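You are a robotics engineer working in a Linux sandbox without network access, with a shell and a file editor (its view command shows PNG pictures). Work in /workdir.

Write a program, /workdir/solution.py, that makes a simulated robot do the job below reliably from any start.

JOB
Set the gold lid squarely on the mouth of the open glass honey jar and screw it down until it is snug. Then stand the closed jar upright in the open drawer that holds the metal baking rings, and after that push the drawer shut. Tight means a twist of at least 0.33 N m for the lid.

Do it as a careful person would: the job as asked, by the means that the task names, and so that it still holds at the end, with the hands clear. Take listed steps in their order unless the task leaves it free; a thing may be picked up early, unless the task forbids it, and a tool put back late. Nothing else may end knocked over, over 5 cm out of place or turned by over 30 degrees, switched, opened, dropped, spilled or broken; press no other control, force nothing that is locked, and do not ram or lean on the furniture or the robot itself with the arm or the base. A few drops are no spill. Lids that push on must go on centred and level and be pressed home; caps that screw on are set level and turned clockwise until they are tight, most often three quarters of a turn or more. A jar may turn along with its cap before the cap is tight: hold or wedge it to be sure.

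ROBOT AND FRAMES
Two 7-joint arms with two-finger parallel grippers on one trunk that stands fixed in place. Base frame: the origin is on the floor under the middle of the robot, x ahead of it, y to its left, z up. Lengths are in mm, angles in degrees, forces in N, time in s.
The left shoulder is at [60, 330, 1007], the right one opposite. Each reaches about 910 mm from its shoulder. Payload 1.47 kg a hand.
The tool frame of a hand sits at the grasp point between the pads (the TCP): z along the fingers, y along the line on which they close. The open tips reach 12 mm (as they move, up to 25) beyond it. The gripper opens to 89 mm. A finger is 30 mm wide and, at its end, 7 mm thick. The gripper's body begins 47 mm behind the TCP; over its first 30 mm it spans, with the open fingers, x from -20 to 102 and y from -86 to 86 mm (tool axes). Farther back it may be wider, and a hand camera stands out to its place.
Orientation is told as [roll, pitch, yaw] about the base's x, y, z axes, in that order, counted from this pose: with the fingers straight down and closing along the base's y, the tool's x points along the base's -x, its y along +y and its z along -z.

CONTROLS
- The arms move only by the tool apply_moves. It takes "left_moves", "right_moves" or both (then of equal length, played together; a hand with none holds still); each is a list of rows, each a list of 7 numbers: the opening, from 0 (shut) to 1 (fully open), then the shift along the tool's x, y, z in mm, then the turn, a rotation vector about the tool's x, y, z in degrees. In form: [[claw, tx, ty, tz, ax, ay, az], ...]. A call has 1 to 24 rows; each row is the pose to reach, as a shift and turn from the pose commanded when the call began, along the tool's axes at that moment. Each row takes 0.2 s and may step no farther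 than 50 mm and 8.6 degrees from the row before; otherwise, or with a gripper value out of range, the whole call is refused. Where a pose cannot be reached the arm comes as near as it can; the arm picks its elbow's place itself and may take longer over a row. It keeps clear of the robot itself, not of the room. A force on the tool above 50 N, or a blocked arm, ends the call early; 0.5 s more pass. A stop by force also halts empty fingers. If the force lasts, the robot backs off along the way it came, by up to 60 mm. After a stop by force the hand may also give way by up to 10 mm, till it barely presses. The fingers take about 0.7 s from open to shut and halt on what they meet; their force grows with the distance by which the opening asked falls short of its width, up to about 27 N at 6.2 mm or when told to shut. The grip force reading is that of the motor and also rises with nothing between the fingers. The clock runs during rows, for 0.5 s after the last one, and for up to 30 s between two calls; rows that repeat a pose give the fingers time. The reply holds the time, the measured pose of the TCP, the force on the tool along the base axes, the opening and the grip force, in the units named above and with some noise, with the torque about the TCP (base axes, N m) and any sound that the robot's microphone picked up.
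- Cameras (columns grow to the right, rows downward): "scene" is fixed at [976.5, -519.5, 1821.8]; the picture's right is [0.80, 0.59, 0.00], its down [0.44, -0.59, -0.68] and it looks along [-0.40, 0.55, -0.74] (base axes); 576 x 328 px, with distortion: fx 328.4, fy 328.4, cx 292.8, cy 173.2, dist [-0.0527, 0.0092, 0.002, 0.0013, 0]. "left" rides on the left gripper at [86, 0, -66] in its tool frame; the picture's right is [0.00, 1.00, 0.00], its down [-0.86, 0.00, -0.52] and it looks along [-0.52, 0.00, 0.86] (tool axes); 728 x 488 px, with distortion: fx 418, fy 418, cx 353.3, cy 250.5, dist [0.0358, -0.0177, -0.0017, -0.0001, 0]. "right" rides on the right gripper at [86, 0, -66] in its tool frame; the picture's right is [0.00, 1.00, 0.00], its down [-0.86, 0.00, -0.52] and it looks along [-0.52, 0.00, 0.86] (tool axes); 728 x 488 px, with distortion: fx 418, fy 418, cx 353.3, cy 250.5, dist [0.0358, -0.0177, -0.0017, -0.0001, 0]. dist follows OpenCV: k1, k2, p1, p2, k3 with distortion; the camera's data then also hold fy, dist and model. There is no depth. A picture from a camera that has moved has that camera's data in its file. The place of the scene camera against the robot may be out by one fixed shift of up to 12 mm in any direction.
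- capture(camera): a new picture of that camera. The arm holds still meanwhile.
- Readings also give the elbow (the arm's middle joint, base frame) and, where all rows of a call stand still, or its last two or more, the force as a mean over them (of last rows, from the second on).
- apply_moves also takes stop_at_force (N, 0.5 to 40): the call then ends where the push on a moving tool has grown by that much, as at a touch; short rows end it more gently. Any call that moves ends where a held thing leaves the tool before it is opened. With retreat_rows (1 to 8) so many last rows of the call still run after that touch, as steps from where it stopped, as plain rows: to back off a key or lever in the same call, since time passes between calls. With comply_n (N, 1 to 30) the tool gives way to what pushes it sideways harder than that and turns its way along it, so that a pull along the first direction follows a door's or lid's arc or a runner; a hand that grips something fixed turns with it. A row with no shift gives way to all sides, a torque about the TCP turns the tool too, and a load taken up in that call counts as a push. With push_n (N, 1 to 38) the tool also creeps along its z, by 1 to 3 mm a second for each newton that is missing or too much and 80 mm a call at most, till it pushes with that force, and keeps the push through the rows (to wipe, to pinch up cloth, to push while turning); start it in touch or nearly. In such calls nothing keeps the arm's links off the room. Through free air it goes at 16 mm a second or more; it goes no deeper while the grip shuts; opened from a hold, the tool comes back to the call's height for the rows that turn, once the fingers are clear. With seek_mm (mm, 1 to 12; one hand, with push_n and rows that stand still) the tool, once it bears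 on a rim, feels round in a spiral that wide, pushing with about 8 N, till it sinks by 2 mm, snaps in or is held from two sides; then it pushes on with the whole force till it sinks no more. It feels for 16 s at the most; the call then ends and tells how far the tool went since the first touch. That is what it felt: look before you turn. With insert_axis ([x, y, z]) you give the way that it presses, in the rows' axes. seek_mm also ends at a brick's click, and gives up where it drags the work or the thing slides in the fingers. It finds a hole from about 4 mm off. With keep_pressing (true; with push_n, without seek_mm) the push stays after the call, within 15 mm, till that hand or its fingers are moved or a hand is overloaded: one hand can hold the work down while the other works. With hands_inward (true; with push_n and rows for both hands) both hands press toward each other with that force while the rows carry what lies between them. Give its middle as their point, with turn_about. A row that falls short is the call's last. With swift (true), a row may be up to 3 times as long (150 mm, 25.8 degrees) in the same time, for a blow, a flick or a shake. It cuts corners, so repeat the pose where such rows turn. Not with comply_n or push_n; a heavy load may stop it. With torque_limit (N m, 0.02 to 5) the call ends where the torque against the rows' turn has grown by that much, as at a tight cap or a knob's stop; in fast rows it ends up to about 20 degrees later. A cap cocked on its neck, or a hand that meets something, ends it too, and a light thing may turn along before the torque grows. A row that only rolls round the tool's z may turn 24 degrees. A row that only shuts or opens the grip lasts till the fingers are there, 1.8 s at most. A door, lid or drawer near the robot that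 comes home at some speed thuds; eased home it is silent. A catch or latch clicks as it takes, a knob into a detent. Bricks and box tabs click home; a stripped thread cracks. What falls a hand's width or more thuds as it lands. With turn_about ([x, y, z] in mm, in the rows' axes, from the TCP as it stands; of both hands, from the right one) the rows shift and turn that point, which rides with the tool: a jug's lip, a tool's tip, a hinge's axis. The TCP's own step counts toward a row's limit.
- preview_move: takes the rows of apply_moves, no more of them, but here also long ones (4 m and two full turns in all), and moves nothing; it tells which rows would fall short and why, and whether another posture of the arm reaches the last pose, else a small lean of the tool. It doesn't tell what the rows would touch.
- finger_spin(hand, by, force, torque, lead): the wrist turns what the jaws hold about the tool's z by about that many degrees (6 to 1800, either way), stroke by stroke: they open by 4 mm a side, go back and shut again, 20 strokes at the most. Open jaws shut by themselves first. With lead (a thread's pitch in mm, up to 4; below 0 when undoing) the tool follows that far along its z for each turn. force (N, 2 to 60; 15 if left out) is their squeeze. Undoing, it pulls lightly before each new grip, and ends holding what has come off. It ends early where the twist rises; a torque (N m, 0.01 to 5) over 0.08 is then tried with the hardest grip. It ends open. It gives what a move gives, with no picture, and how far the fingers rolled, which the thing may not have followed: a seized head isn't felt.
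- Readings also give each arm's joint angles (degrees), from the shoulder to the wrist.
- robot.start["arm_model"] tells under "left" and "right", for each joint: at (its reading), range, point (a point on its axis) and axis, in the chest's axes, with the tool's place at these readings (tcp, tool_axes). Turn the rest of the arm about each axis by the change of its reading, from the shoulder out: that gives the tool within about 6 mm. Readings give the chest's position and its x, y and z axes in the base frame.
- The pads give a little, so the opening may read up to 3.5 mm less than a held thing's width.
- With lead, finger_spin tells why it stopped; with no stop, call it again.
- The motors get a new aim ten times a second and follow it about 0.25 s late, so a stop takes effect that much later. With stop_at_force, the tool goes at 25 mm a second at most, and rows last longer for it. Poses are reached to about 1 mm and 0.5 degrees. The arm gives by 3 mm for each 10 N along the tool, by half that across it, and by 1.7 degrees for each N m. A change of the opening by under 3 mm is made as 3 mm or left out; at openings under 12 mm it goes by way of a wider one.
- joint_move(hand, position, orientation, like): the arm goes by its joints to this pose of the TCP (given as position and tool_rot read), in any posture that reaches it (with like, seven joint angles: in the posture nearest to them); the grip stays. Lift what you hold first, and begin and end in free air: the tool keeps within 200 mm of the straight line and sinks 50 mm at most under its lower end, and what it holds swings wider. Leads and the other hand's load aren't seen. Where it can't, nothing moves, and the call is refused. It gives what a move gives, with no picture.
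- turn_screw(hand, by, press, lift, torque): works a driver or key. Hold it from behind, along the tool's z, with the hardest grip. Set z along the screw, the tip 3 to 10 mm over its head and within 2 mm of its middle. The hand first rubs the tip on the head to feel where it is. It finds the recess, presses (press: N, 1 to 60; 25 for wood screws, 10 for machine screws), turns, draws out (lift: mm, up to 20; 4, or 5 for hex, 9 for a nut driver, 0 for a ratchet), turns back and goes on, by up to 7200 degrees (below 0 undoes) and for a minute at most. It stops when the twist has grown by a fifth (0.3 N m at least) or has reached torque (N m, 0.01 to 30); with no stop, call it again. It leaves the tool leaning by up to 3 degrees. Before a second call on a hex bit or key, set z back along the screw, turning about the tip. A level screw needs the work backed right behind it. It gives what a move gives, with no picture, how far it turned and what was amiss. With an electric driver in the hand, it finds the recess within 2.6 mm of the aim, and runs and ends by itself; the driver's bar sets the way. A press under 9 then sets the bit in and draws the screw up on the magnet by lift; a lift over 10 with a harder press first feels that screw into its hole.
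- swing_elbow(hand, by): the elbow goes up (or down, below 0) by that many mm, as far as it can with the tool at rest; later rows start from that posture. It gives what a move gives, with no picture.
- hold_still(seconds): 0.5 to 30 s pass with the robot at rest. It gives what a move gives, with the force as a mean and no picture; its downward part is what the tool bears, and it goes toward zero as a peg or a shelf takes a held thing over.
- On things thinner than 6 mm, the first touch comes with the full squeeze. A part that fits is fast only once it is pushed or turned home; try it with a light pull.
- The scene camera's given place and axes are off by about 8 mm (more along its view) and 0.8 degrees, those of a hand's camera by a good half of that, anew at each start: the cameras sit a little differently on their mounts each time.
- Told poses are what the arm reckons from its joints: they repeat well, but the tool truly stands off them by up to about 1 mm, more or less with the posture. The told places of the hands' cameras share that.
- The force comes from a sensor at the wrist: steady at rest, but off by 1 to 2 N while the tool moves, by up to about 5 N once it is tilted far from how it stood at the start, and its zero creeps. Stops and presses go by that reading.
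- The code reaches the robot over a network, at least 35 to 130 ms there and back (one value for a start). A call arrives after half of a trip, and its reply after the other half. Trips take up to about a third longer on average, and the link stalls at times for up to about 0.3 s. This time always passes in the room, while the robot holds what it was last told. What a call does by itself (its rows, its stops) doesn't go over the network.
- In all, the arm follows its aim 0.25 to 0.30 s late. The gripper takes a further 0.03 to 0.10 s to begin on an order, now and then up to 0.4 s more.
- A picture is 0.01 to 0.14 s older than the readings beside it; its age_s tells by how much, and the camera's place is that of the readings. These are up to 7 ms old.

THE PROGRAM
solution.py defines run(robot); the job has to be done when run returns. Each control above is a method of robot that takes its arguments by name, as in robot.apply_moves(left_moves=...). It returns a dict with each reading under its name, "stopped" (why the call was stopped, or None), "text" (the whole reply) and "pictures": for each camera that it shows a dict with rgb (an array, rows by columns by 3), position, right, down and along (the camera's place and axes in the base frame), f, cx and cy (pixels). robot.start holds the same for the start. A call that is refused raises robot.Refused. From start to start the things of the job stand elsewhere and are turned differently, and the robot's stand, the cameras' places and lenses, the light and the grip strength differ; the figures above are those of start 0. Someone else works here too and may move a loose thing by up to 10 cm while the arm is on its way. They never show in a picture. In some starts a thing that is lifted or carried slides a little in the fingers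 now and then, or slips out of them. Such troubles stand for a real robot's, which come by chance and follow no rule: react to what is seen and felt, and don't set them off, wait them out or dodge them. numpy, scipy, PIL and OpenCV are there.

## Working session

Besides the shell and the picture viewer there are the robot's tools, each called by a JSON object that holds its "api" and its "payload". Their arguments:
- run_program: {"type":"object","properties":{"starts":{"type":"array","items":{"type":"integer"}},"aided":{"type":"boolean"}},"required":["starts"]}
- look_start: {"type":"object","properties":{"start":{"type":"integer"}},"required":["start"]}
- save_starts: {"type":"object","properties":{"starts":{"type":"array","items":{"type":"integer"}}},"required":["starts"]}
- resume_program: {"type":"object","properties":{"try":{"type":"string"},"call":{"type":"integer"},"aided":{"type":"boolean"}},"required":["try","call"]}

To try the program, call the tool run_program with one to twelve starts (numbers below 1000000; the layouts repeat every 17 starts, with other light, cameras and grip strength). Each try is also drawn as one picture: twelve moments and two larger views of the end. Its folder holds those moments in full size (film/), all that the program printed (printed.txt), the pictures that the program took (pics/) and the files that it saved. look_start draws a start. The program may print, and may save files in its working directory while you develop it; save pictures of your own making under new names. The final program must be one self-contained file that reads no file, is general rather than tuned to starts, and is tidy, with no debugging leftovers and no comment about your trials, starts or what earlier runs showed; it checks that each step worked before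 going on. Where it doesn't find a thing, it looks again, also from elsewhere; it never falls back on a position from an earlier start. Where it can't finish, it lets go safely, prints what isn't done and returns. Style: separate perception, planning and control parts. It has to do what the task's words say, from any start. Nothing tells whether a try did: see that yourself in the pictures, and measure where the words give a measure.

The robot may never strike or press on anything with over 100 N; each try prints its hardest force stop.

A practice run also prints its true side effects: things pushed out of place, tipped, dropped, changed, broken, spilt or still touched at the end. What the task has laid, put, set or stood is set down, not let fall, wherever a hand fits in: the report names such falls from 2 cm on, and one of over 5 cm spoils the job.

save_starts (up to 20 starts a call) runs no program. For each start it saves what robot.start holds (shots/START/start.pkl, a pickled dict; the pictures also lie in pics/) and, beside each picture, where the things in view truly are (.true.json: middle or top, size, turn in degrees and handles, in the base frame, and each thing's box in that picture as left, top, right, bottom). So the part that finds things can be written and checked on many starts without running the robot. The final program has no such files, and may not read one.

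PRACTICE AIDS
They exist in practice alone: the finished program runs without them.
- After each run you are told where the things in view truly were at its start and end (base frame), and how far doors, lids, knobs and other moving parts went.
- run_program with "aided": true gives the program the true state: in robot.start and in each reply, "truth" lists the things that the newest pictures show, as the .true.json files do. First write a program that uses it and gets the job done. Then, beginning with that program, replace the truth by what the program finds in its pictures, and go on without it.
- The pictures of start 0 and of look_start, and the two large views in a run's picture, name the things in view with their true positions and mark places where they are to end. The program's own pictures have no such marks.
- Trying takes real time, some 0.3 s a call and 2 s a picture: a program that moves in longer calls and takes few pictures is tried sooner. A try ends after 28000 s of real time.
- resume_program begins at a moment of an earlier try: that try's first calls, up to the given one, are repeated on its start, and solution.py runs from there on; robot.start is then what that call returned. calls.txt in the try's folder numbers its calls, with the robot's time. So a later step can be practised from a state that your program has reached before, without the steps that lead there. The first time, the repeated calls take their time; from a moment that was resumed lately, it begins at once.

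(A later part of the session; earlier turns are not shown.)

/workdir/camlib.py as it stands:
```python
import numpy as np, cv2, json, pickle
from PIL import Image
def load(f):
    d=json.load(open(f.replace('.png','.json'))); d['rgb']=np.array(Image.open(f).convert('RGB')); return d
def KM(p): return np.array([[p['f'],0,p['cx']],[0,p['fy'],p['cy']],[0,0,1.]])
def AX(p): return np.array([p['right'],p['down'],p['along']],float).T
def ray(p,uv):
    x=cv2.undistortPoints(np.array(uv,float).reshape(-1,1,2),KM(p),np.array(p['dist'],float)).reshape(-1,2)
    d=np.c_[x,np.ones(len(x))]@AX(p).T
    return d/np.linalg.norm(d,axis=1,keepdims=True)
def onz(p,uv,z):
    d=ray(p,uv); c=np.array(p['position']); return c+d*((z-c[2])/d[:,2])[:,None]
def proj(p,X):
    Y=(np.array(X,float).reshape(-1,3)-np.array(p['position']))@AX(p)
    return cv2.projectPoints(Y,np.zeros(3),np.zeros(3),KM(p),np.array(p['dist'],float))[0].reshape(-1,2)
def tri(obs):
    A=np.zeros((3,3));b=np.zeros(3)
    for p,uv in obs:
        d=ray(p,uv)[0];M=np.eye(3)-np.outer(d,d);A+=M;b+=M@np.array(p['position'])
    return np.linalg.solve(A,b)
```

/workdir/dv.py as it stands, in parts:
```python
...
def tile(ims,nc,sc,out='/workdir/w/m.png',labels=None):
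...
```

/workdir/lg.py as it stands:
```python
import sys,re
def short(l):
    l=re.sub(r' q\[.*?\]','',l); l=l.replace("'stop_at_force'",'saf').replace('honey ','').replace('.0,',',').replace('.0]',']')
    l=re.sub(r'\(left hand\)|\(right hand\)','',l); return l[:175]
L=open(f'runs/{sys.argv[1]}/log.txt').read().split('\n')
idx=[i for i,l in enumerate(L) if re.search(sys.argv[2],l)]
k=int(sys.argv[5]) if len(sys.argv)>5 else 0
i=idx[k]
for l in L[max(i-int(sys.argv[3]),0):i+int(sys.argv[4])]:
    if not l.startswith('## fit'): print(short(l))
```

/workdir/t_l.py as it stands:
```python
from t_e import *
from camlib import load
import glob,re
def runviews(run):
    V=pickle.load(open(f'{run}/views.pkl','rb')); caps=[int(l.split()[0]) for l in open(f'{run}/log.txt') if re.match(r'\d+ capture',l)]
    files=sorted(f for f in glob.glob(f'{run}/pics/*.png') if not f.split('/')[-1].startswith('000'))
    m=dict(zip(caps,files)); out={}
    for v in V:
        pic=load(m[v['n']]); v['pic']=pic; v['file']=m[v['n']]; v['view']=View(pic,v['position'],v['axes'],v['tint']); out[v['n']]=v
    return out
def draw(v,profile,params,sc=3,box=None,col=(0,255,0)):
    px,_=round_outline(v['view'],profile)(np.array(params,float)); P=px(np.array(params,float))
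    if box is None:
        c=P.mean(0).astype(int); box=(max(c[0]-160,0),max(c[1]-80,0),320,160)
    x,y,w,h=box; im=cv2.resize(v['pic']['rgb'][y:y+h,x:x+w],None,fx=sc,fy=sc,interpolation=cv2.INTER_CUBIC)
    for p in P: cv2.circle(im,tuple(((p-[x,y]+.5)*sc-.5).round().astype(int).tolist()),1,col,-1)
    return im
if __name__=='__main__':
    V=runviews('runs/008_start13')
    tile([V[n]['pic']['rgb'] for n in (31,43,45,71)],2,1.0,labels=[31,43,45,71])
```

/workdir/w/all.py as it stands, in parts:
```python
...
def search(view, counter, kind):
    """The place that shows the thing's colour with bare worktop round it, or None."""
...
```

```bash
cd /workdir; cat > slips.py <<'E'
import glob,re,sys,ast,numpy as np
for run in sorted(glob.glob(f'runs/{sys.argv[1]}_start*')):
    L=open(run+'/log.txt').read().split('\n')
    def tr(rng,name):
        for j in rng:
            m=re.match(r'\d+ capture \w+ (\[.*\])',L[j])
            if m:
                for t in ast.literal_eval(m[1]):
                    if t[0]==name: return np.array(t[1]),t[2]
        return np.zeros(3),None
    for i,l in enumerate(L):
        if 'slipped' in l:
            name='lid' if 'the lid slipped' in l else 'honey jar'
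            a,b=L[i-2],L[i-1]
            f=lambda l:(np.array(re.search(r'p\[(.*?)\]',l)[1].split(','),float),re.search(r'F\[(.*?)\]',l)[1],re.search(r' g([\d.]+)',l)[1])
            try: (p,F,g),(q,G,h)=f(a),f(b)
            except Exception: print(run,'?'); continue
            x,_=tr(range(i,0,-1),name); y,t=tr(range(i,len(L)),name)
            print(run[9:],l[12:24],'move',(q-p).round(),'F',G,'g',h,'left' if 'left the tool' in b else 'force' if 'changed' in b else '-','thing',(y-x),t)
E
python3 slips.py 012; python3 lg.py 012_start9 "not to be seen over" 7 16;  python3 lg.py 012_start9 "does not go over" 42 1 | grep -v capture; python3 lg.py 012_start21 "cannot be taken" 14 1
```

```text
start1 the closed j move [40. 59.  3.] F 0.3, 0.6, -0.4 g 58.8 force thing [42. 58.  0.] 0
start1 the closed j move [-29.  90.   2.] F -0.1, 1.5, 0.1 g 59.1 force thing [-24.  92.   0.] 0
start21 the jar slip move [-18.   6.   1.] F -0.1, 0.1, 0.1 g 54.4 force thing [-18.   7.   0.] 0
start21 the closed j move [ 0.  1. 15.] F 1.3, 1.0, 2.4 g 59.2 - thing [4. 1. 0.] 0
start27 ith the lid: move [ -1.  -0. 101.] F -0.3, 0.0, 0.0 g 0.0 left thing [ 0. -6.  0.] 0
start27 the closed j move [ 63. -28.   0.] F -1.1, 0.3, 1.0 g 58.9 force thing [ 61. -27.   0.] 0
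start27 the closed j move [-6. 21.  0.] F -1.2, 1.2, 1.3 g 58.9 force thing [-1. 22.  0.] 0
start32 the closed j move [-1.  1. 14.] F 1.0, 1.0, -0.7 g 58.8 - thing [6. 2. 0.] 0
start32 the closed j move [-26.  52.   0.] F -0.2, 0.8, -0.2 g 59.6 force thing [-25.  53.   0.] 0
start32 the closed j move [-1.  1. 14.] F -0.3, 0.1, 0.9 g 58.5 - thing [ 3. -1.  0.] 0
start32 the closed j move [ 35. -85.   3.] F 0.0, -1.3, -0.5 g 59.1 force thing [ 36. -85.   0.] 0
start9 the closed j move [ 0. -0. 16.] F -0.4, 1.1, 1.0 g 58.9 - thing [-5.  0.  0.] 0
start9 the closed j move [ 18. -34.   2.] F 0.4, -1.1, -0.4 g 59.7 force thing [ 24. -34.   0.] 0
start9 the closed j move [ 16. -25.   2.] F 0.1, -0.7, 0.0 g 59.9 force thing [ 24. -27.   0.] 0
45 t81.4 apply l p[607.8, 282.7, 932.7] r[0, 0, 175] F[-0.3, 0, -0.1] T0.02 g88.8  
46 t83.2 apply l p[608.5, 282.9, 932.7] r[0, 0, 175] F[-0.5, -0.3, -0.4] T0.02 g58.9  
47 t85.2 apply l p[608.1, 282.9, 1033.2] r[0, 0, 175] F[0.1, -0.1, -0.4] T0.01 g58.9  
48 t88.9 apply l p[519.6, 297, 1036.9] r[0.3, 0, -118.3] F[0.1, -0.4, 0] T0.0 g57.5  
49 t94.1 apply l p[421.9, 348.1, 1037.6] r[-0.2, 0.2, -117.8] F[-0.3, -0.2, 0] T0.01 g57.5 {saf: 7.0} 
50 capture right [('jar', [422, 351, 958], 0, -103.0), ('lid', [422, 347, 1068], 1, -66.0)]
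## see 100.0 [0, 0, 0, 0]
## Trouble with the lid: the lid is not to be seen over the jar.
## Trouble: the jar is not closed yet.
51 t95.4 apply l p[422.6, 349, 1037.5] r[0.2, 0, -118.4] F[-0.6, 0, -0.3] T0.01 g57.5 {saf: 7.0} 
52 t100.6 apply l p[520.1, 296.9, 1036.6] r[0, -0.1, -117.8] F[-0.6, -0.2, -0.6] T0.02 g57.5 {saf: 7.0} 
53 t105.0 apply l p[608, 283.2, 1031.7] r[-0.1, -0.2, 175] F[0, -0.2, -0.1] T0.01 g57.5 {saf: 7.0} 
54 t109.5 apply l p[608, 282.7, 939.7] r[-0.1, -0.2, 175] F[-0.2, -0.1, -0.2] T0.02 g57.5 {saf: 7.0} 
55 t112.9 apply l p[608.4, 282.7, 925] r[0.3, 0.1, 175] F[-0.3, -0.1, -0.1] T0.01 g57.5 {saf: 3.5} 
## While putting back: the lid did not come to stand where it should.
56 t114.1 apply l p[608.4, 282.7, 925] r[0.3, 0.1, 175] F[-0.4, -0.2, 0.1] T0.01 g88.3  
57 t115.9 apply l p[608, 282.6, 1025.7] r[0, 0.4, 175] F[-0.2, 0.4, 0] T0.01 g88.3  
58 t117.1 apply r p[420.8, 345.8, 954.3] r[0.5, 77.5, -117.3] F[0.6, 0, 2.8] T0.14 g88.8  
59 t119.0 apply r p[375.1, 259.1, 976.3] r[0.5, 77.5, -117.4] F[0.8, 0.1, 2.7] T0.16 g88.8  
60 t120.7 apply l p[540.6, 288.6, 1130.2] r[0, 0.4, 175] F[0, 0.2, 0] T0.02 g88.3  
61 t122.0 joint l p[387.7, 521, 1200] r[-0.1, 0.2, -150] F[-0.6, 0.3, -0.3] T0.01 g88.3  
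62 t123.8 apply r p[375.4, 258.8, 1130.8] r[-0.5, 77.3, -118.3] F[0.8, 0.3, 2.8] T0.15 g88.8  
63 t125.8 joint r p[524.8, 199.4, 1131.7] r[0.1, 49.8, -135.3] F[0, 0.2, 1.7] T0.03 g88.8  
79 t148.7 apply l p[608.2, 274.4, 933.3] r[0, 0, 174.3] F[-0.4, 0.1, 0] T0.02 g88.3 {saf: 7.0} 
81 t149.8 apply l p[607.5, 274.8, 933.4] r[0, 0, 174.3] F[-0.3, -0.2, -0.1] T0.02 g88.3  
82 t151.5 apply l p[607.5, 274.8, 933.5] r[0, 0, 174.3] F[-0.4, -0.1, -0.1] T0.03 g58.9  
83 t153.5 apply l p[607.2, 274.8, 1033] r[0, 0, 174.3] F[-0.4, 0.2, -0.2] T0.01 g58.9  
84 t156.7 apply l p[519.2, 297.1, 1037.4] r[0.3, 0, -118.5] F[-0.6, 0.2, 0] T0.01 g58.9  
85 t161.9 apply l p[421.9, 348, 1038.1] r[-0.2, 0.2, -118] F[-0.2, 0.2, -0.3] T0.0 g58.9 {saf: 7.0} 
## see 100.0 [ 0.4 -1.1  3.6] lean 0.5 0.73
87 t163.1 apply l p[421.5, 348.8, 1034] r[0, -0.5, -118] F[-0.1, 0, -0.3] T0.01 g58.9  
## see 100.0 [ 0.  -0.4 -0.5] lean 1.1 0.75
89 t165.1 apply l p[421.3, 349.2, 1029.5] r[0.2, 0, -118] F[-0.5, 0, -0.1] T0.01 g58.9 {saf: 3.0} ["stopped in row 6 : the force on the tool changed by as much as was asked; t
90 t166.1 apply l p[420.9, 349.1, 1034.9] r[-0.3, 0.2, -118] F[-0.1, 0.4, -0.5] T0.01 g58.9  
## see 100.0 [-0.3  0.2  0.4] lean 0.6 0.7
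92 t168.2 apply l p[421.8, 349, 1029.6] r[0.2, -0.1, -118] F[-0.5, 0, 1.6] T0.03 g58.9 {saf: 3.0} ["stopped in row 7 : the force on the tool changed by as much as was asked; t
93 t169.2 apply l p[421.4, 349, 1034.1] r[0.2, -0.1, -118] F[-0.6, 0.2, -0.3] T0.02 g58.9  
## see 100.0 [ 0.3  0.  -0.4] lean 0.7 0.74
95 t170.3 apply l p[421.1, 349.2, 1035.1] r[-0.3, 0.1, -118.5] F[-0.2, 0.1, -0.4] T0.02 g58.9  
## see 100.0 [-0.1  0.2  0.7] lean 0.6 0.73
97 t171.6 apply l p[421.9, 350, 1033.9] r[0.2, -0.1, -118] F[0.1, 0.1, -0.6] T0.01 g58.9  
## see 100.0 [ 0.7  0.7 -0.3] lean 0.6 0.71
99 t173.5 apply l p[421.7, 349.5, 1029.5] r[-0.2, 0.2, -118] F[-0.5, 0, -0.1] T0.02 g58.9 {saf: 3.0} ["stopped in row 6 : the force on the tool changed by as much as was asked
100 t174.5 apply l p[421.1, 350.4, 1033.5] r[0.2, -0.1, -118] F[-0.2, -0.2, -0.8] T0.02 g58.9  
## see 100.0 [-0.2  1.2 -0.9] lean 0.7 0.69
102 t175.7 apply l p[421.2, 347.8, 1034.6] r[0.2, -0.1, -118] F[-0.3, 0.3, -0.4] T0.02 g58.9  
## see 100.0 [ 0.1 -1.1  0.1] lean 0.6 0.74
104 t176.9 apply l p[420.8, 348.7, 1034.6] r[-0.3, 0.1, -118.5] F[-0.6, 0.1, -0.3] T0.01 g58.9  
## see 100.0 [-0.5 -0.2  0.2] lean 0.4 0.69
106 t179.0 apply l p[421, 348.7, 1029.5] r[0.2, -0.1, -118] F[-0.6, 0.1, 0.4] T0.02 g58.9 {saf: 3.0} ["stopped in row 6 : the force on the tool changed by as much as was asked
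107 t180.0 apply l p[421.1, 348.7, 1034.7] r[-0.3, 0.1, -118] F[-0.5, -0.1, -0.5] T0.02 g58.9  
## Trouble with the lid: the lid does not go over the jar's neck.
47 t92.2 apply r p[373.6, 261.5, 976.2] r[-0.3, 77, -117.8] F[3, 1.7, 1.3] T0.27 g88.8  
48 capture right [('jar', [420, 352, 958], 0, 113.0), ('lid', [354, 364, 917], 0, -140.0)]
49 t97.3 apply r p[417.7, 347.8, 954.1] r[-0.3, 76.9, -118.4] F[2.9, 1.2, 1.5] T0.29 g88.8 {saf: 7.0} 
50 capture right [('jar', [420, 352, 958], 0, 113.0), ('lid', [354, 364, 917], 0, -140.0)]
51 t98.4 apply r p[416.9, 350.1, 953.9] r[-0.3, 76.9, -118.3] F[2.9, 1.4, 1.4] T0.28 g88.8  
52 t100.2 apply r p[417, 350, 954] r[1.2, 77, -116.9] F[3.3, 2, 1.2] T0.27 g68.4  
53 t101.2 hold_ l p[388.9, 519.9, 1200.6] r[0, 0.2, -149.9] F[0.1, -0.2, -0.2] T0.01 g88.8 r p[416.9, 350, 954] r[1.2, 77.1, -116.9] F[3.1, 1.9, 1.4] T0.27 g68.4 {'seconds': 0
54 capture right [('jar', [419, 352, 958], 0, 113.0), ('lid', [354, 364, 917], 0, -140.0)]
## Trouble: the lid cannot be taken up beside the jar.
```

```bash
cd /workdir; grep -B9 -m1 "no longer to be seen" runs/012_start25/log.txt | cut -c1-200;  grep -B14 -m1 "cannot be taken" runs/012_start21/log.txt | grep "## fit"
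```

```text
103 t178.9 apply l p[581.6, 312.9, 1011.8] r[0.3, 25.0, 178.3] F[-0.3, 0.5, -0.5] T-0.03 g88.8 q[-4, -8, 6, 127, 2, 36, -1]  
104 t180.5 apply l p[539.5, 313.7, 1102.2] r[0.0, 25.2, 178.2] F[-0.2, 0.1, -0.3] T-0.01 g88.8 q[-4, -19, 5, 123, 2, 51, -2]  
105 t181.8 apply l p[539.3, 313.7, 1129.9] r[-0.1, 25.2, 178.2] F[0.0, 0.1, -0.3] T0.0 g88.8 q[-4, -19, 5, 118, 2, 55, -1]  
106 t182.8 joint l p[540.1, 314.2, 1130.0] r[-0.1, 25.1, 178.2] F[0.0, 0.1, -0.5] T0.0 g88.8 q[1, -19, 0, 118, 0, 55, 0]  
107 capture left [('honey jar', [584.0, 313.0, 958.0], 0, 38.0), ('lid', [584.0, 313.0, 1003.0], 0, 18.0)]
## fit closed jar [584.5 310.8 910. ] d17.2 0.62
108 t184.0 apply l p[539.0, 314.7, 1101.8] r[-0.1, 25.2, 178.2] F[-0.1, 0.1, -0.4] T0.0 g88.8 q[1, -19, 0, 123, 0, 51, 0]  
109 capture left [('honey jar', [584.0, 313.0, 958.0], 0, 38.0), ('lid', [584.0, 313.0, 1003.0], 0, 18.0)]
## fit closed jar [584.9 312.4 910. ] d14.3 0.27
## Trouble: the closed jar is no longer to be seen where it was.
## fit jar [419.2 353.7 910. ] d12.5 0.74
## fit lid [353.2 366.  910. ] d4.4 0.53
## fit jar [418.8 352.5 910. ] d19.7 0.62
## fit lid [353.2 366.4 910. ] d8.0 0.49
## fit jar [419.4 352.9 910. ] d0.8 0.47
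## fit mouth [418.  352.1 910.8] d1.8 0.53
```

```bash
cd /workdir; grep -nE "^## (fit mouth|[A-Z]|see)|stop_at_force': 3.0.*stopped in row (6|7|1.)" runs/012_start9/log.txt | cut -c1-110 | sed -n 1,34p | grep -v "see 100"; grep -A1 -E "^(7[0-9]|8[0-9]|9[0-9]|1[0-4][0-9]) capture right" runs/012_start9/log.txt | grep -B1 -E "mouth|see" | grep -v '^--' | paste - - | sed 's/capture right//; s/honey //; s/\.0//g' | cut -c1-150; echo; python3 lg.py 012_start21 "the jar slipped" 3 42 | cut -c1-110 | grep -v "^.* joint"
cat > t_x.py <<'E'
from t_l import *
V=runviews('runs/012_start25'); W=runviews('runs/012_start9')
ns=[n for n in W if 70<n<150 and W[n]['side']=='right' and W[n]['p'][2]<960]
print(ns)
tile([V[n]['pic']['rgb'] for n in (107,109)]+[W[n]['pic']['rgb'] for n in (ns[1],88)],2,0.9,labels=[107,109,ns[1],88])
E
python3 t_x.py
```

```text
54:## fit mouth [422.5 348.8 910.3] d0.6 0.44
73:## Trouble with the lid: the lid is not to be seen over the jar.
74:## Trouble: the jar is not closed yet.
80:## While putting back: the lid did not come to stand where it should.
107:## fit mouth [422.2 348.6 910.5] d0.9 0.45
129:89 t165.1 apply l p[421.3, 349.2, 1029.5] r[0.2, 0.0, -118.0] F[-0.5, 0.0, -0.1] T0.01 g58.9 q[4, -23, -6,
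133:92 t168.2 apply l p[421.8, 349.0, 1029.6] r[0.2, -0.1, -118.0] F[-0.5, 0.0, 1.6] T0.03 g58.9 q[4, -23, -6,
143:99 t173.5 apply l p[421.7, 349.5, 1029.5] r[-0.2, 0.2, -118.0] F[-0.5, 0.0, -0.1] T0.02 g58.9 q[4, -23, -6
153:106 t179.0 apply l p[421.0, 348.7, 1029.5] r[0.2, -0.1, -118.0] F[-0.6, 0.1, 0.4] T0.02 g58.9 q[4, -23, -6
155:## Trouble with the lid: the lid does not go over the jar's neck.
156:## Trouble: the jar is not closed yet.
189:## fit mouth [422.7 350.  909.6] d0.9 0.51
211:147 t252.5 apply l p[422.0, 350.4, 1021.2] r[0.0, -0.1, -118.5] F[-0.1, 0.0, 0.3] T0.02 g58.9 q[-3, -22, 0
213:## see 88.8 [ 0.2 -0.1  0. ] lean 0.7 0.69
247:## see 86.0 [ 0.9  0.  -0.2] lean 0.7 0.79
250:## The lid is on, with a twist of 0.48 N m.
251:## Inject cycles
285:## Trouble: the closed jar slipped from the left hand.
305:## Trouble: the closed jar slipped from the left hand.
325:## Trouble: the closed jar slipped from the left hand.
392:## The jar stands in the drawer.
409:## The drawer is shut.
74  [('jar', [422, 351, 958], 0, -103), ('lid', [607, 275, 917], 0, -133)]	## fit mouth [422.2 348.6 910.5] d0.9 0.45
86  [('jar', [422, 351, 958], 0, -103), ('lid', [422, 348, 1022], 0, -66)]	## see 100 [ 0.4 -1.1  3.6] lean 0.5 0.73
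88  [('jar', [422, 351, 958], 0, -103), ('lid', [421, 349, 1017], 1, -66)]	## see 100 [ 0.  -0.4 -0.5] lean 1.1 0.75
91  [('jar', [422, 351, 958], 0, -103), ('lid', [421, 349, 1018], 0, -66)]	## see 100 [-0.3  0.2  0.4] lean 0.6 0.7
94  [('jar', [422, 351, 958], 0, -103), ('lid', [422, 349, 1018], 0, -66)]	## see 100 [ 0.3  0.  -0.4] lean 0.7 0.74
96  [('jar', [422, 351, 958], 0, -103), ('lid', [421, 349, 1019], 0, -66)]	## see 100 [-0.1  0.2  0.7] lean 0.6 0.73
98  [('jar', [422, 351, 958], 0, -103), ('lid', [422, 350, 1018], 0, -66)]	## see 100 [ 0.7  0.7 -0.3] lean 0.6 0.71
101  [('jar', [422, 351, 958], 0, -103), ('lid', [421, 350, 1017], 0, -66)]	## see 100 [-0.2  1.2 -0.9] lean 0.7 0.69
103  [('jar', [422, 351, 958], 0, -103), ('lid', [421, 348, 1018], 0, -66)]	## see 100 [ 0.1 -1.1  0.1] lean 0.6 0.74
105  [('jar', [422, 351, 958], 0, -103), ('lid', [421, 349, 1018], 0, -66)]	## see 100 [-0.5 -0.2  0.2] lean 0.4 0.69
132  [('jar', [422, 351, 958], 0, -103), ('lid', [608, 275, 917], 0, -134)]	## fit mouth [422.7 350.  909.6] d0.9 0.51
144  [('jar', [422, 351, 958], 0, -103), ('lid', [423, 349, 1021], 0, -66)]	## see 100 [ 1.3 -1.   3.9] lean 0.5 0.76
146  [('jar', [422, 351, 958], 0, -103), ('lid', [422, 351, 1017], 0, -67)]	## see 100 [0.1 0.4 0.4] lean 0.7 0.62
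148  [('jar', [422, 350, 958], 0, -103), ('lid', [422, 350, 1006], 0, -67)]	## see 88.8 [ 0.2 -0.1  0. ] lean 0.7 0.69

18 t33.5 apply l p[734.2, 238.4, 1015] r[0.3, 25.2, 172.6] F[0.2, 0, 2.9] T0.04 g53.2  
19 t34.6 apply l p[734.6, 238.1, 1024.1] r[-0.3, 24.6, 172.4] F[0.4, -0.1, -4.7] T0.0 g52.8  
20 t36.4 apply l p[716.4, 244.5, 1025.3] r[-0.4, 25, 172.8] F[-0.1, 0.1, 0.1] T0.05 g54.4 {saf: 3.0} ["stopped
## Trouble: the jar slipped from the left hand.
21 t37.6 apply l p[716.4, 244.5, 1025.2] r[0.1, 24.9, 173] F[0.8, -0.1, 0] T0.0 g88.4  
22 t39.4 apply l p[674.2, 249.1, 1115.6] r[0.1, 25, 173] F[0.9, -0.7, -0.1] T0.04 g88.4  
23 t40.5 apply l p[664.5, 250.6, 1129.8] r[0.1, 24.9, 173] F[0.7, -0.2, -0.6] T0.01 g88.4  
26 t47.4 apply r p[655.1, 154.3, 1131.8] r[0.4, 50.1, -134.6] F[2, 1.4, 1.2] T0.05 g88.8  
27 capture right [('jar', [719, 245, 958], 0, 102.0), ('lid', [608, 283, 917], 0, -135.0)]
30 capture left [('jar', [719, 245, 958], 0, 102.0), ('lid', [608, 283, 917], 0, -135.0)]
31 t55.4 apply l p[673.7, 251.8, 1103.8] r[0.4, 25.2, 172.8] F[0.6, -0.2, -0.5] T0.01 g88.4  
32 capture left [('jar', [719, 245, 958], 0, 102.0), ('lid', [608, 283, 917], 0, -135.0)]
33 t61.2 apply l p[717.5, 244.2, 1013.8] r[-0.2, 24.9, 172.6] F[1, -0.4, 0.1] T0.02 g88.4 {saf: 7.0} 
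34 capture left [('jar', [719, 245, 958], 0, 102.0), ('lid', [608, 283, 917], 0, -135.0)]
35 t62.3 apply l p[715.8, 245.4, 1013.4] r[-0.2, 24.9, 172.6] F[0.7, -0.5, -0.5] T0.02 g88.4  
36 t64.1 apply l p[715.8, 245.5, 1015.3] r[0, 25.3, 173.1] F[-0.7, 0.3, 2.3] T-0.02 g53.2  
37 t65.1 apply l p[715.8, 245.4, 1022.2] r[0, 24.6, 172.6] F[0.3, -0.7, -4.7] T0.03 g52.4  
38 t69.0 apply l p[646.9, 270.5, 1025.6] r[0, 24.8, 175] F[0.2, -0.2, -4.7] T0.01 g52.4 {saf: 3.0} ["stopped i
39 t79.5 apply l p[418.7, 349.3, 1025.3] r[0, 24.8, -176.5] F[1, -0.4, -3] T0.03 g52.4 {saf: 3.0} 
40 t80.8 apply l p[418.9, 351.1, 1025.4] r[0.5, 25.3, -176.2] F[1.2, -0.2, -2.7] T0.01 g52.8 {saf: 7.0} ["stop
41 t82.0 apply l p[418.9, 351.1, 1025.4] r[0.5, 25.3, -176.2] F[0.5, -0.5, -0.4] T0.04 g88.8  
42 t83.9 apply l p[376.1, 348.5, 1115.9] r[-0.1, 25.5, -176.4] F[0.2, 0.4, -0.4] T-0.03 g88.8  
43 t84.9 apply l p[376, 348.7, 1129.9] r[-0.1, 25.5, -176.4] F[0.6, -0.1, -0.3] T0.01 g88.8  
46 capture right [('jar', [420, 352, 958], 0, 113.0), ('lid', [354, 364, 917], 0, -140.0)]
47 t92.2 apply r p[373.6, 261.5, 976.2] r[-0.3, 77, -117.8] F[3, 1.7, 1.3] T0.27 g88.8  
48 capture right [('jar', [420, 352, 958], 0, 113.0), ('lid', [354, 364, 917], 0, -140.0)]
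49 t97.3 apply r p[417.7, 347.8, 954.1] r[-0.3, 76.9, -118.4] F[2.9, 1.2, 1.5] T0.29 g88.8 {saf: 7.0} 
50 capture right [('jar', [420, 352, 958], 0, 113.0), ('lid', [354, 364, 917], 0, -140.0)]
[74, 86, 88, 91, 94, 96, 98, 101, 103, 105, 128, 132, 144, 146, 148]
```

View /workdir/w/m.png

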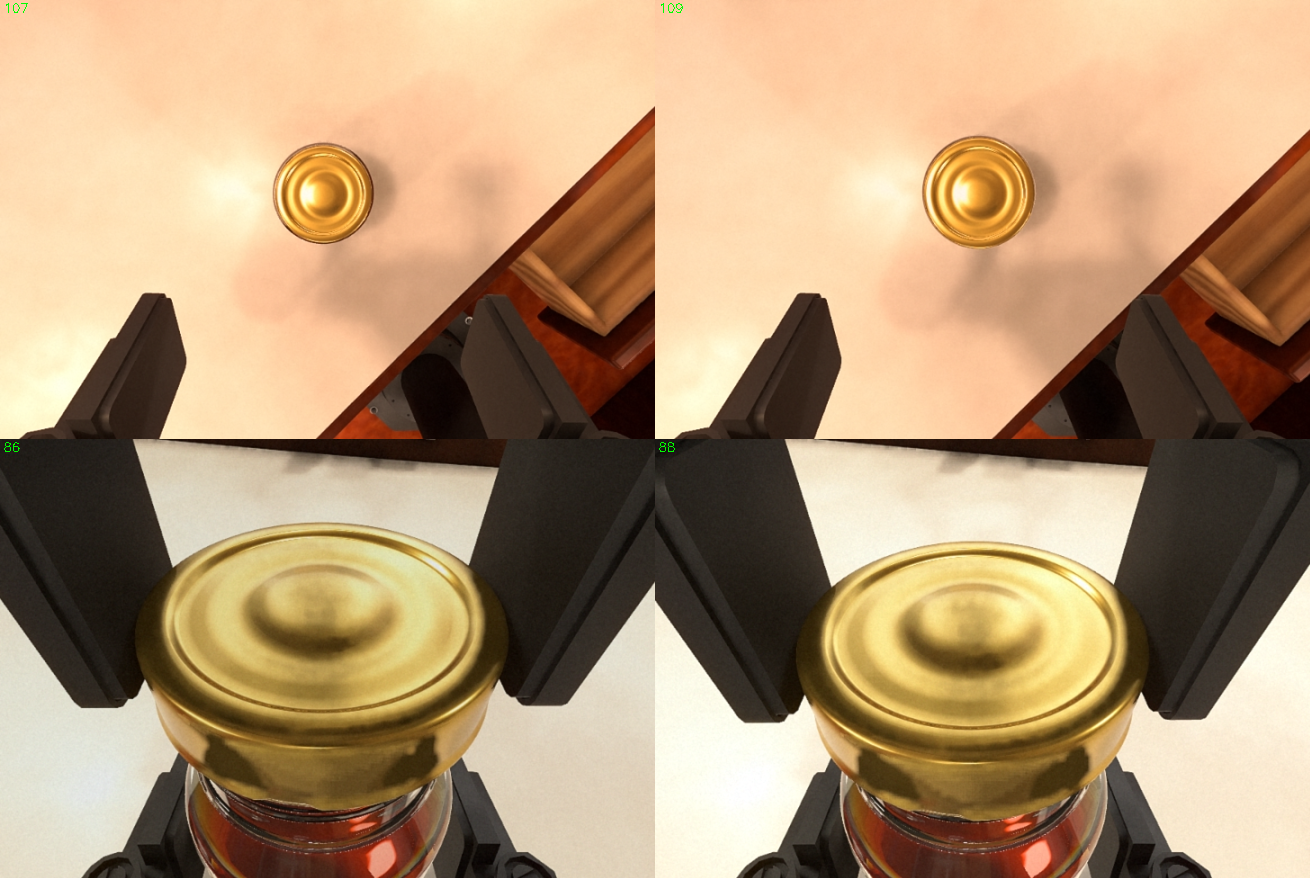

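```bash
cd /workdir && ls -la src && wc -l src/*.py && cat dev.py && cat solution.py && cat faults.json && cat devrun.py
```

```text
total 88
drwxr-xr-x 2 agent agent  4096 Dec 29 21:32 .
drwxr-xr-x 9 agent agent  4096 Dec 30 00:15 ..
-rw-r--r-- 1 agent agent  2404 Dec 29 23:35 a_head.py
-rw-r--r-- 1 agent agent  8230 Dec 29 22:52 b_percept.py
-rw-r--r-- 1 agent agent  1734 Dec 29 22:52 c_calib.py
-rw-r--r-- 1 agent agent  5521 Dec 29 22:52 d_find.py
-rw-r--r-- 1 agent agent  4079 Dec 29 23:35 e_things.py
-rw-r--r-- 1 agent agent 17427 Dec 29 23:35 f_plan.py
-rw-r--r-- 1 agent agent 20413 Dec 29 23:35 g_control.py
-rw-r--r-- 1 agent agent  7516 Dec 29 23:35 h_job.py
   71 src/a_head.py
  180 src/b_percept.py
   36 src/c_calib.py
  116 src/d_find.py
   90 src/e_things.py
  357 src/f_plan.py
  476 src/g_control.py
  166 src/h_job.py
 1492 total
import glob
_src=''.join(open(f).read() for f in sorted(glob.glob('/workdir/src/*.py')))
exec(compile(_src,'/workdir/w/all.py','exec'))
open('/workdir/w/all.py','w').write(_src)
import sys
sys.path.insert(0,'/workdir')
def run(robot):
    import devrun, faults
    devrun.main(robot,patch=faults.patch)
{"34":["seatcheck","cycles"],"32":["cycles"],"36":["cycles"],"25":["cycles"],"21":["cycles"],"27":["cycles"],"9":["cycles"],"1":["cycles"],"37":["askew"]}
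"""dev wrapper: logs everything to files in the run folder"""
import sys,pickle,traceback,time,builtins
def main(robot,entry=None,patch=None):
    import dev, numpy as np
    np.set_printoptions(suppress=True,linewidth=200)
    log=open('log.txt','w'); out=[]
    def P(*a):
        s=' '.join(map(str,a)); log.write('## '+s+'\n'); log.flush()
        if s[:1].isupper(): out.append(s)
    dev.print=P
    views=[]; n=[0]
    class R:
        start=robot.start; Refused=robot.Refused
        def __getattr__(s,name):
            def f(**kw):
                n[0]+=1
                side=kw.get('hand') or kw.get('camera') or ('left' if 'left_moves' in kw else 'right' if 'right_moves' in kw else None)
                try: r=getattr(robot,name)(**kw)
                except robot.Refused as e: n[0]-=1; log.write(f'{name} REFUSED {e} {kw}\n'); raise
                if name=='capture':
                    tr=[(t['name'],t.get('centre'),t.get('tilt'),t.get('yaw')) for t in r.get('truth',[]) if t['name'] in('lid','honey jar')]
                    log.write(f'{n[0]} capture {side} {tr}\n'); R.truth=r.get('truth')
                else:
                    o={k:v for k,v in kw.items() if not k.endswith('moves') and k not in('hand','position','orientation','like')}
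                    extra=[x for x in r['text'].split('\n') if not x.startswith(('left_','right_','chest','clock','left joints','right joints'))]
                    st=''
                    for h in ([side] if side else ['left','right']):
                        st+=f" {h[0]} p{r[h+'_position']} r{r[h+'_tool_rot']} F{r[h+'_contact_force']} T{r[h+'_wrist_torque'][2]} g{r[h+'_finger_gap']} q{[round(a) for a in r[h+'_joint angles']]}"
                    log.write(f"{n[0]} t{r['clock']} {name[:5]}{st} {o or ''} {extra or ''}\n")
                log.flush(); return r
            return f
    if not hasattr(dev,'_orig'): dev._orig=dict(view_of=dev.Hand.view_of,fit=dev.fit_thing,mount=dev.fit_mount,see=dev.Closer.see_lid,turn=dev.Closer.turn,route=dev.plan_route)
    O=dev._orig
    def lk(self,pic):
        v=O['view_of'](self,pic); views.append(dict(n=n[0],side=self.side,position=v.position,axes=v.axes,tint=self.tint,p=self.position,R=self.axes,mount=self.mount,truth=getattr(R,'truth',None))); return v
    dev.Hand.view_of=lk
    def fit(view,kind,foot,*a,**k):
        r=O['fit'](view,kind,foot,*a,**k)
        if kind is not dev.NEAR_LID: P('fit',kind.name,r[0].round(1),'d%.1f'%np.linalg.norm(r[0]-foot),'%.2f'%r[2])
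        else: shares.append(round(float(r[2]),2))
        return r
    shares=[]
    dev.fit_thing=fit
    def mount(*a):
        r=O['mount'](*a); P('mount %.2f'%r[1]); return r
    dev.fit_mount=mount
    def see(self,h):
        shares.clear()
        try: r=O['see'](self,h)
        except dev.Trouble: P('see',h,shares); raise
        P('see',h,r[0].round(1),'lean %.1f'%r[1],max(shares)); return r
    dev.Closer.see_lid=see
    def turn(self,*a,**k):
        r=O['turn'](self,*a,**k); P('turn %.0f %.2f'%(self.turned,self.capper.reading('wrist_torque')[2])); return r
    dev.Closer.turn=turn
    if patch: patch(dev)
    t=time.time()
    try: (entry or dev.run)(R())
    except Exception: out.append(traceback.format_exc()[-900:]); log.write(traceback.format_exc())
    pickle.dump(views,open('views.pkl','wb'))
    print('\n'.join(out)[-1200:], f'[{n[0]} calls, {time.time()-t:.0f} s]')
```

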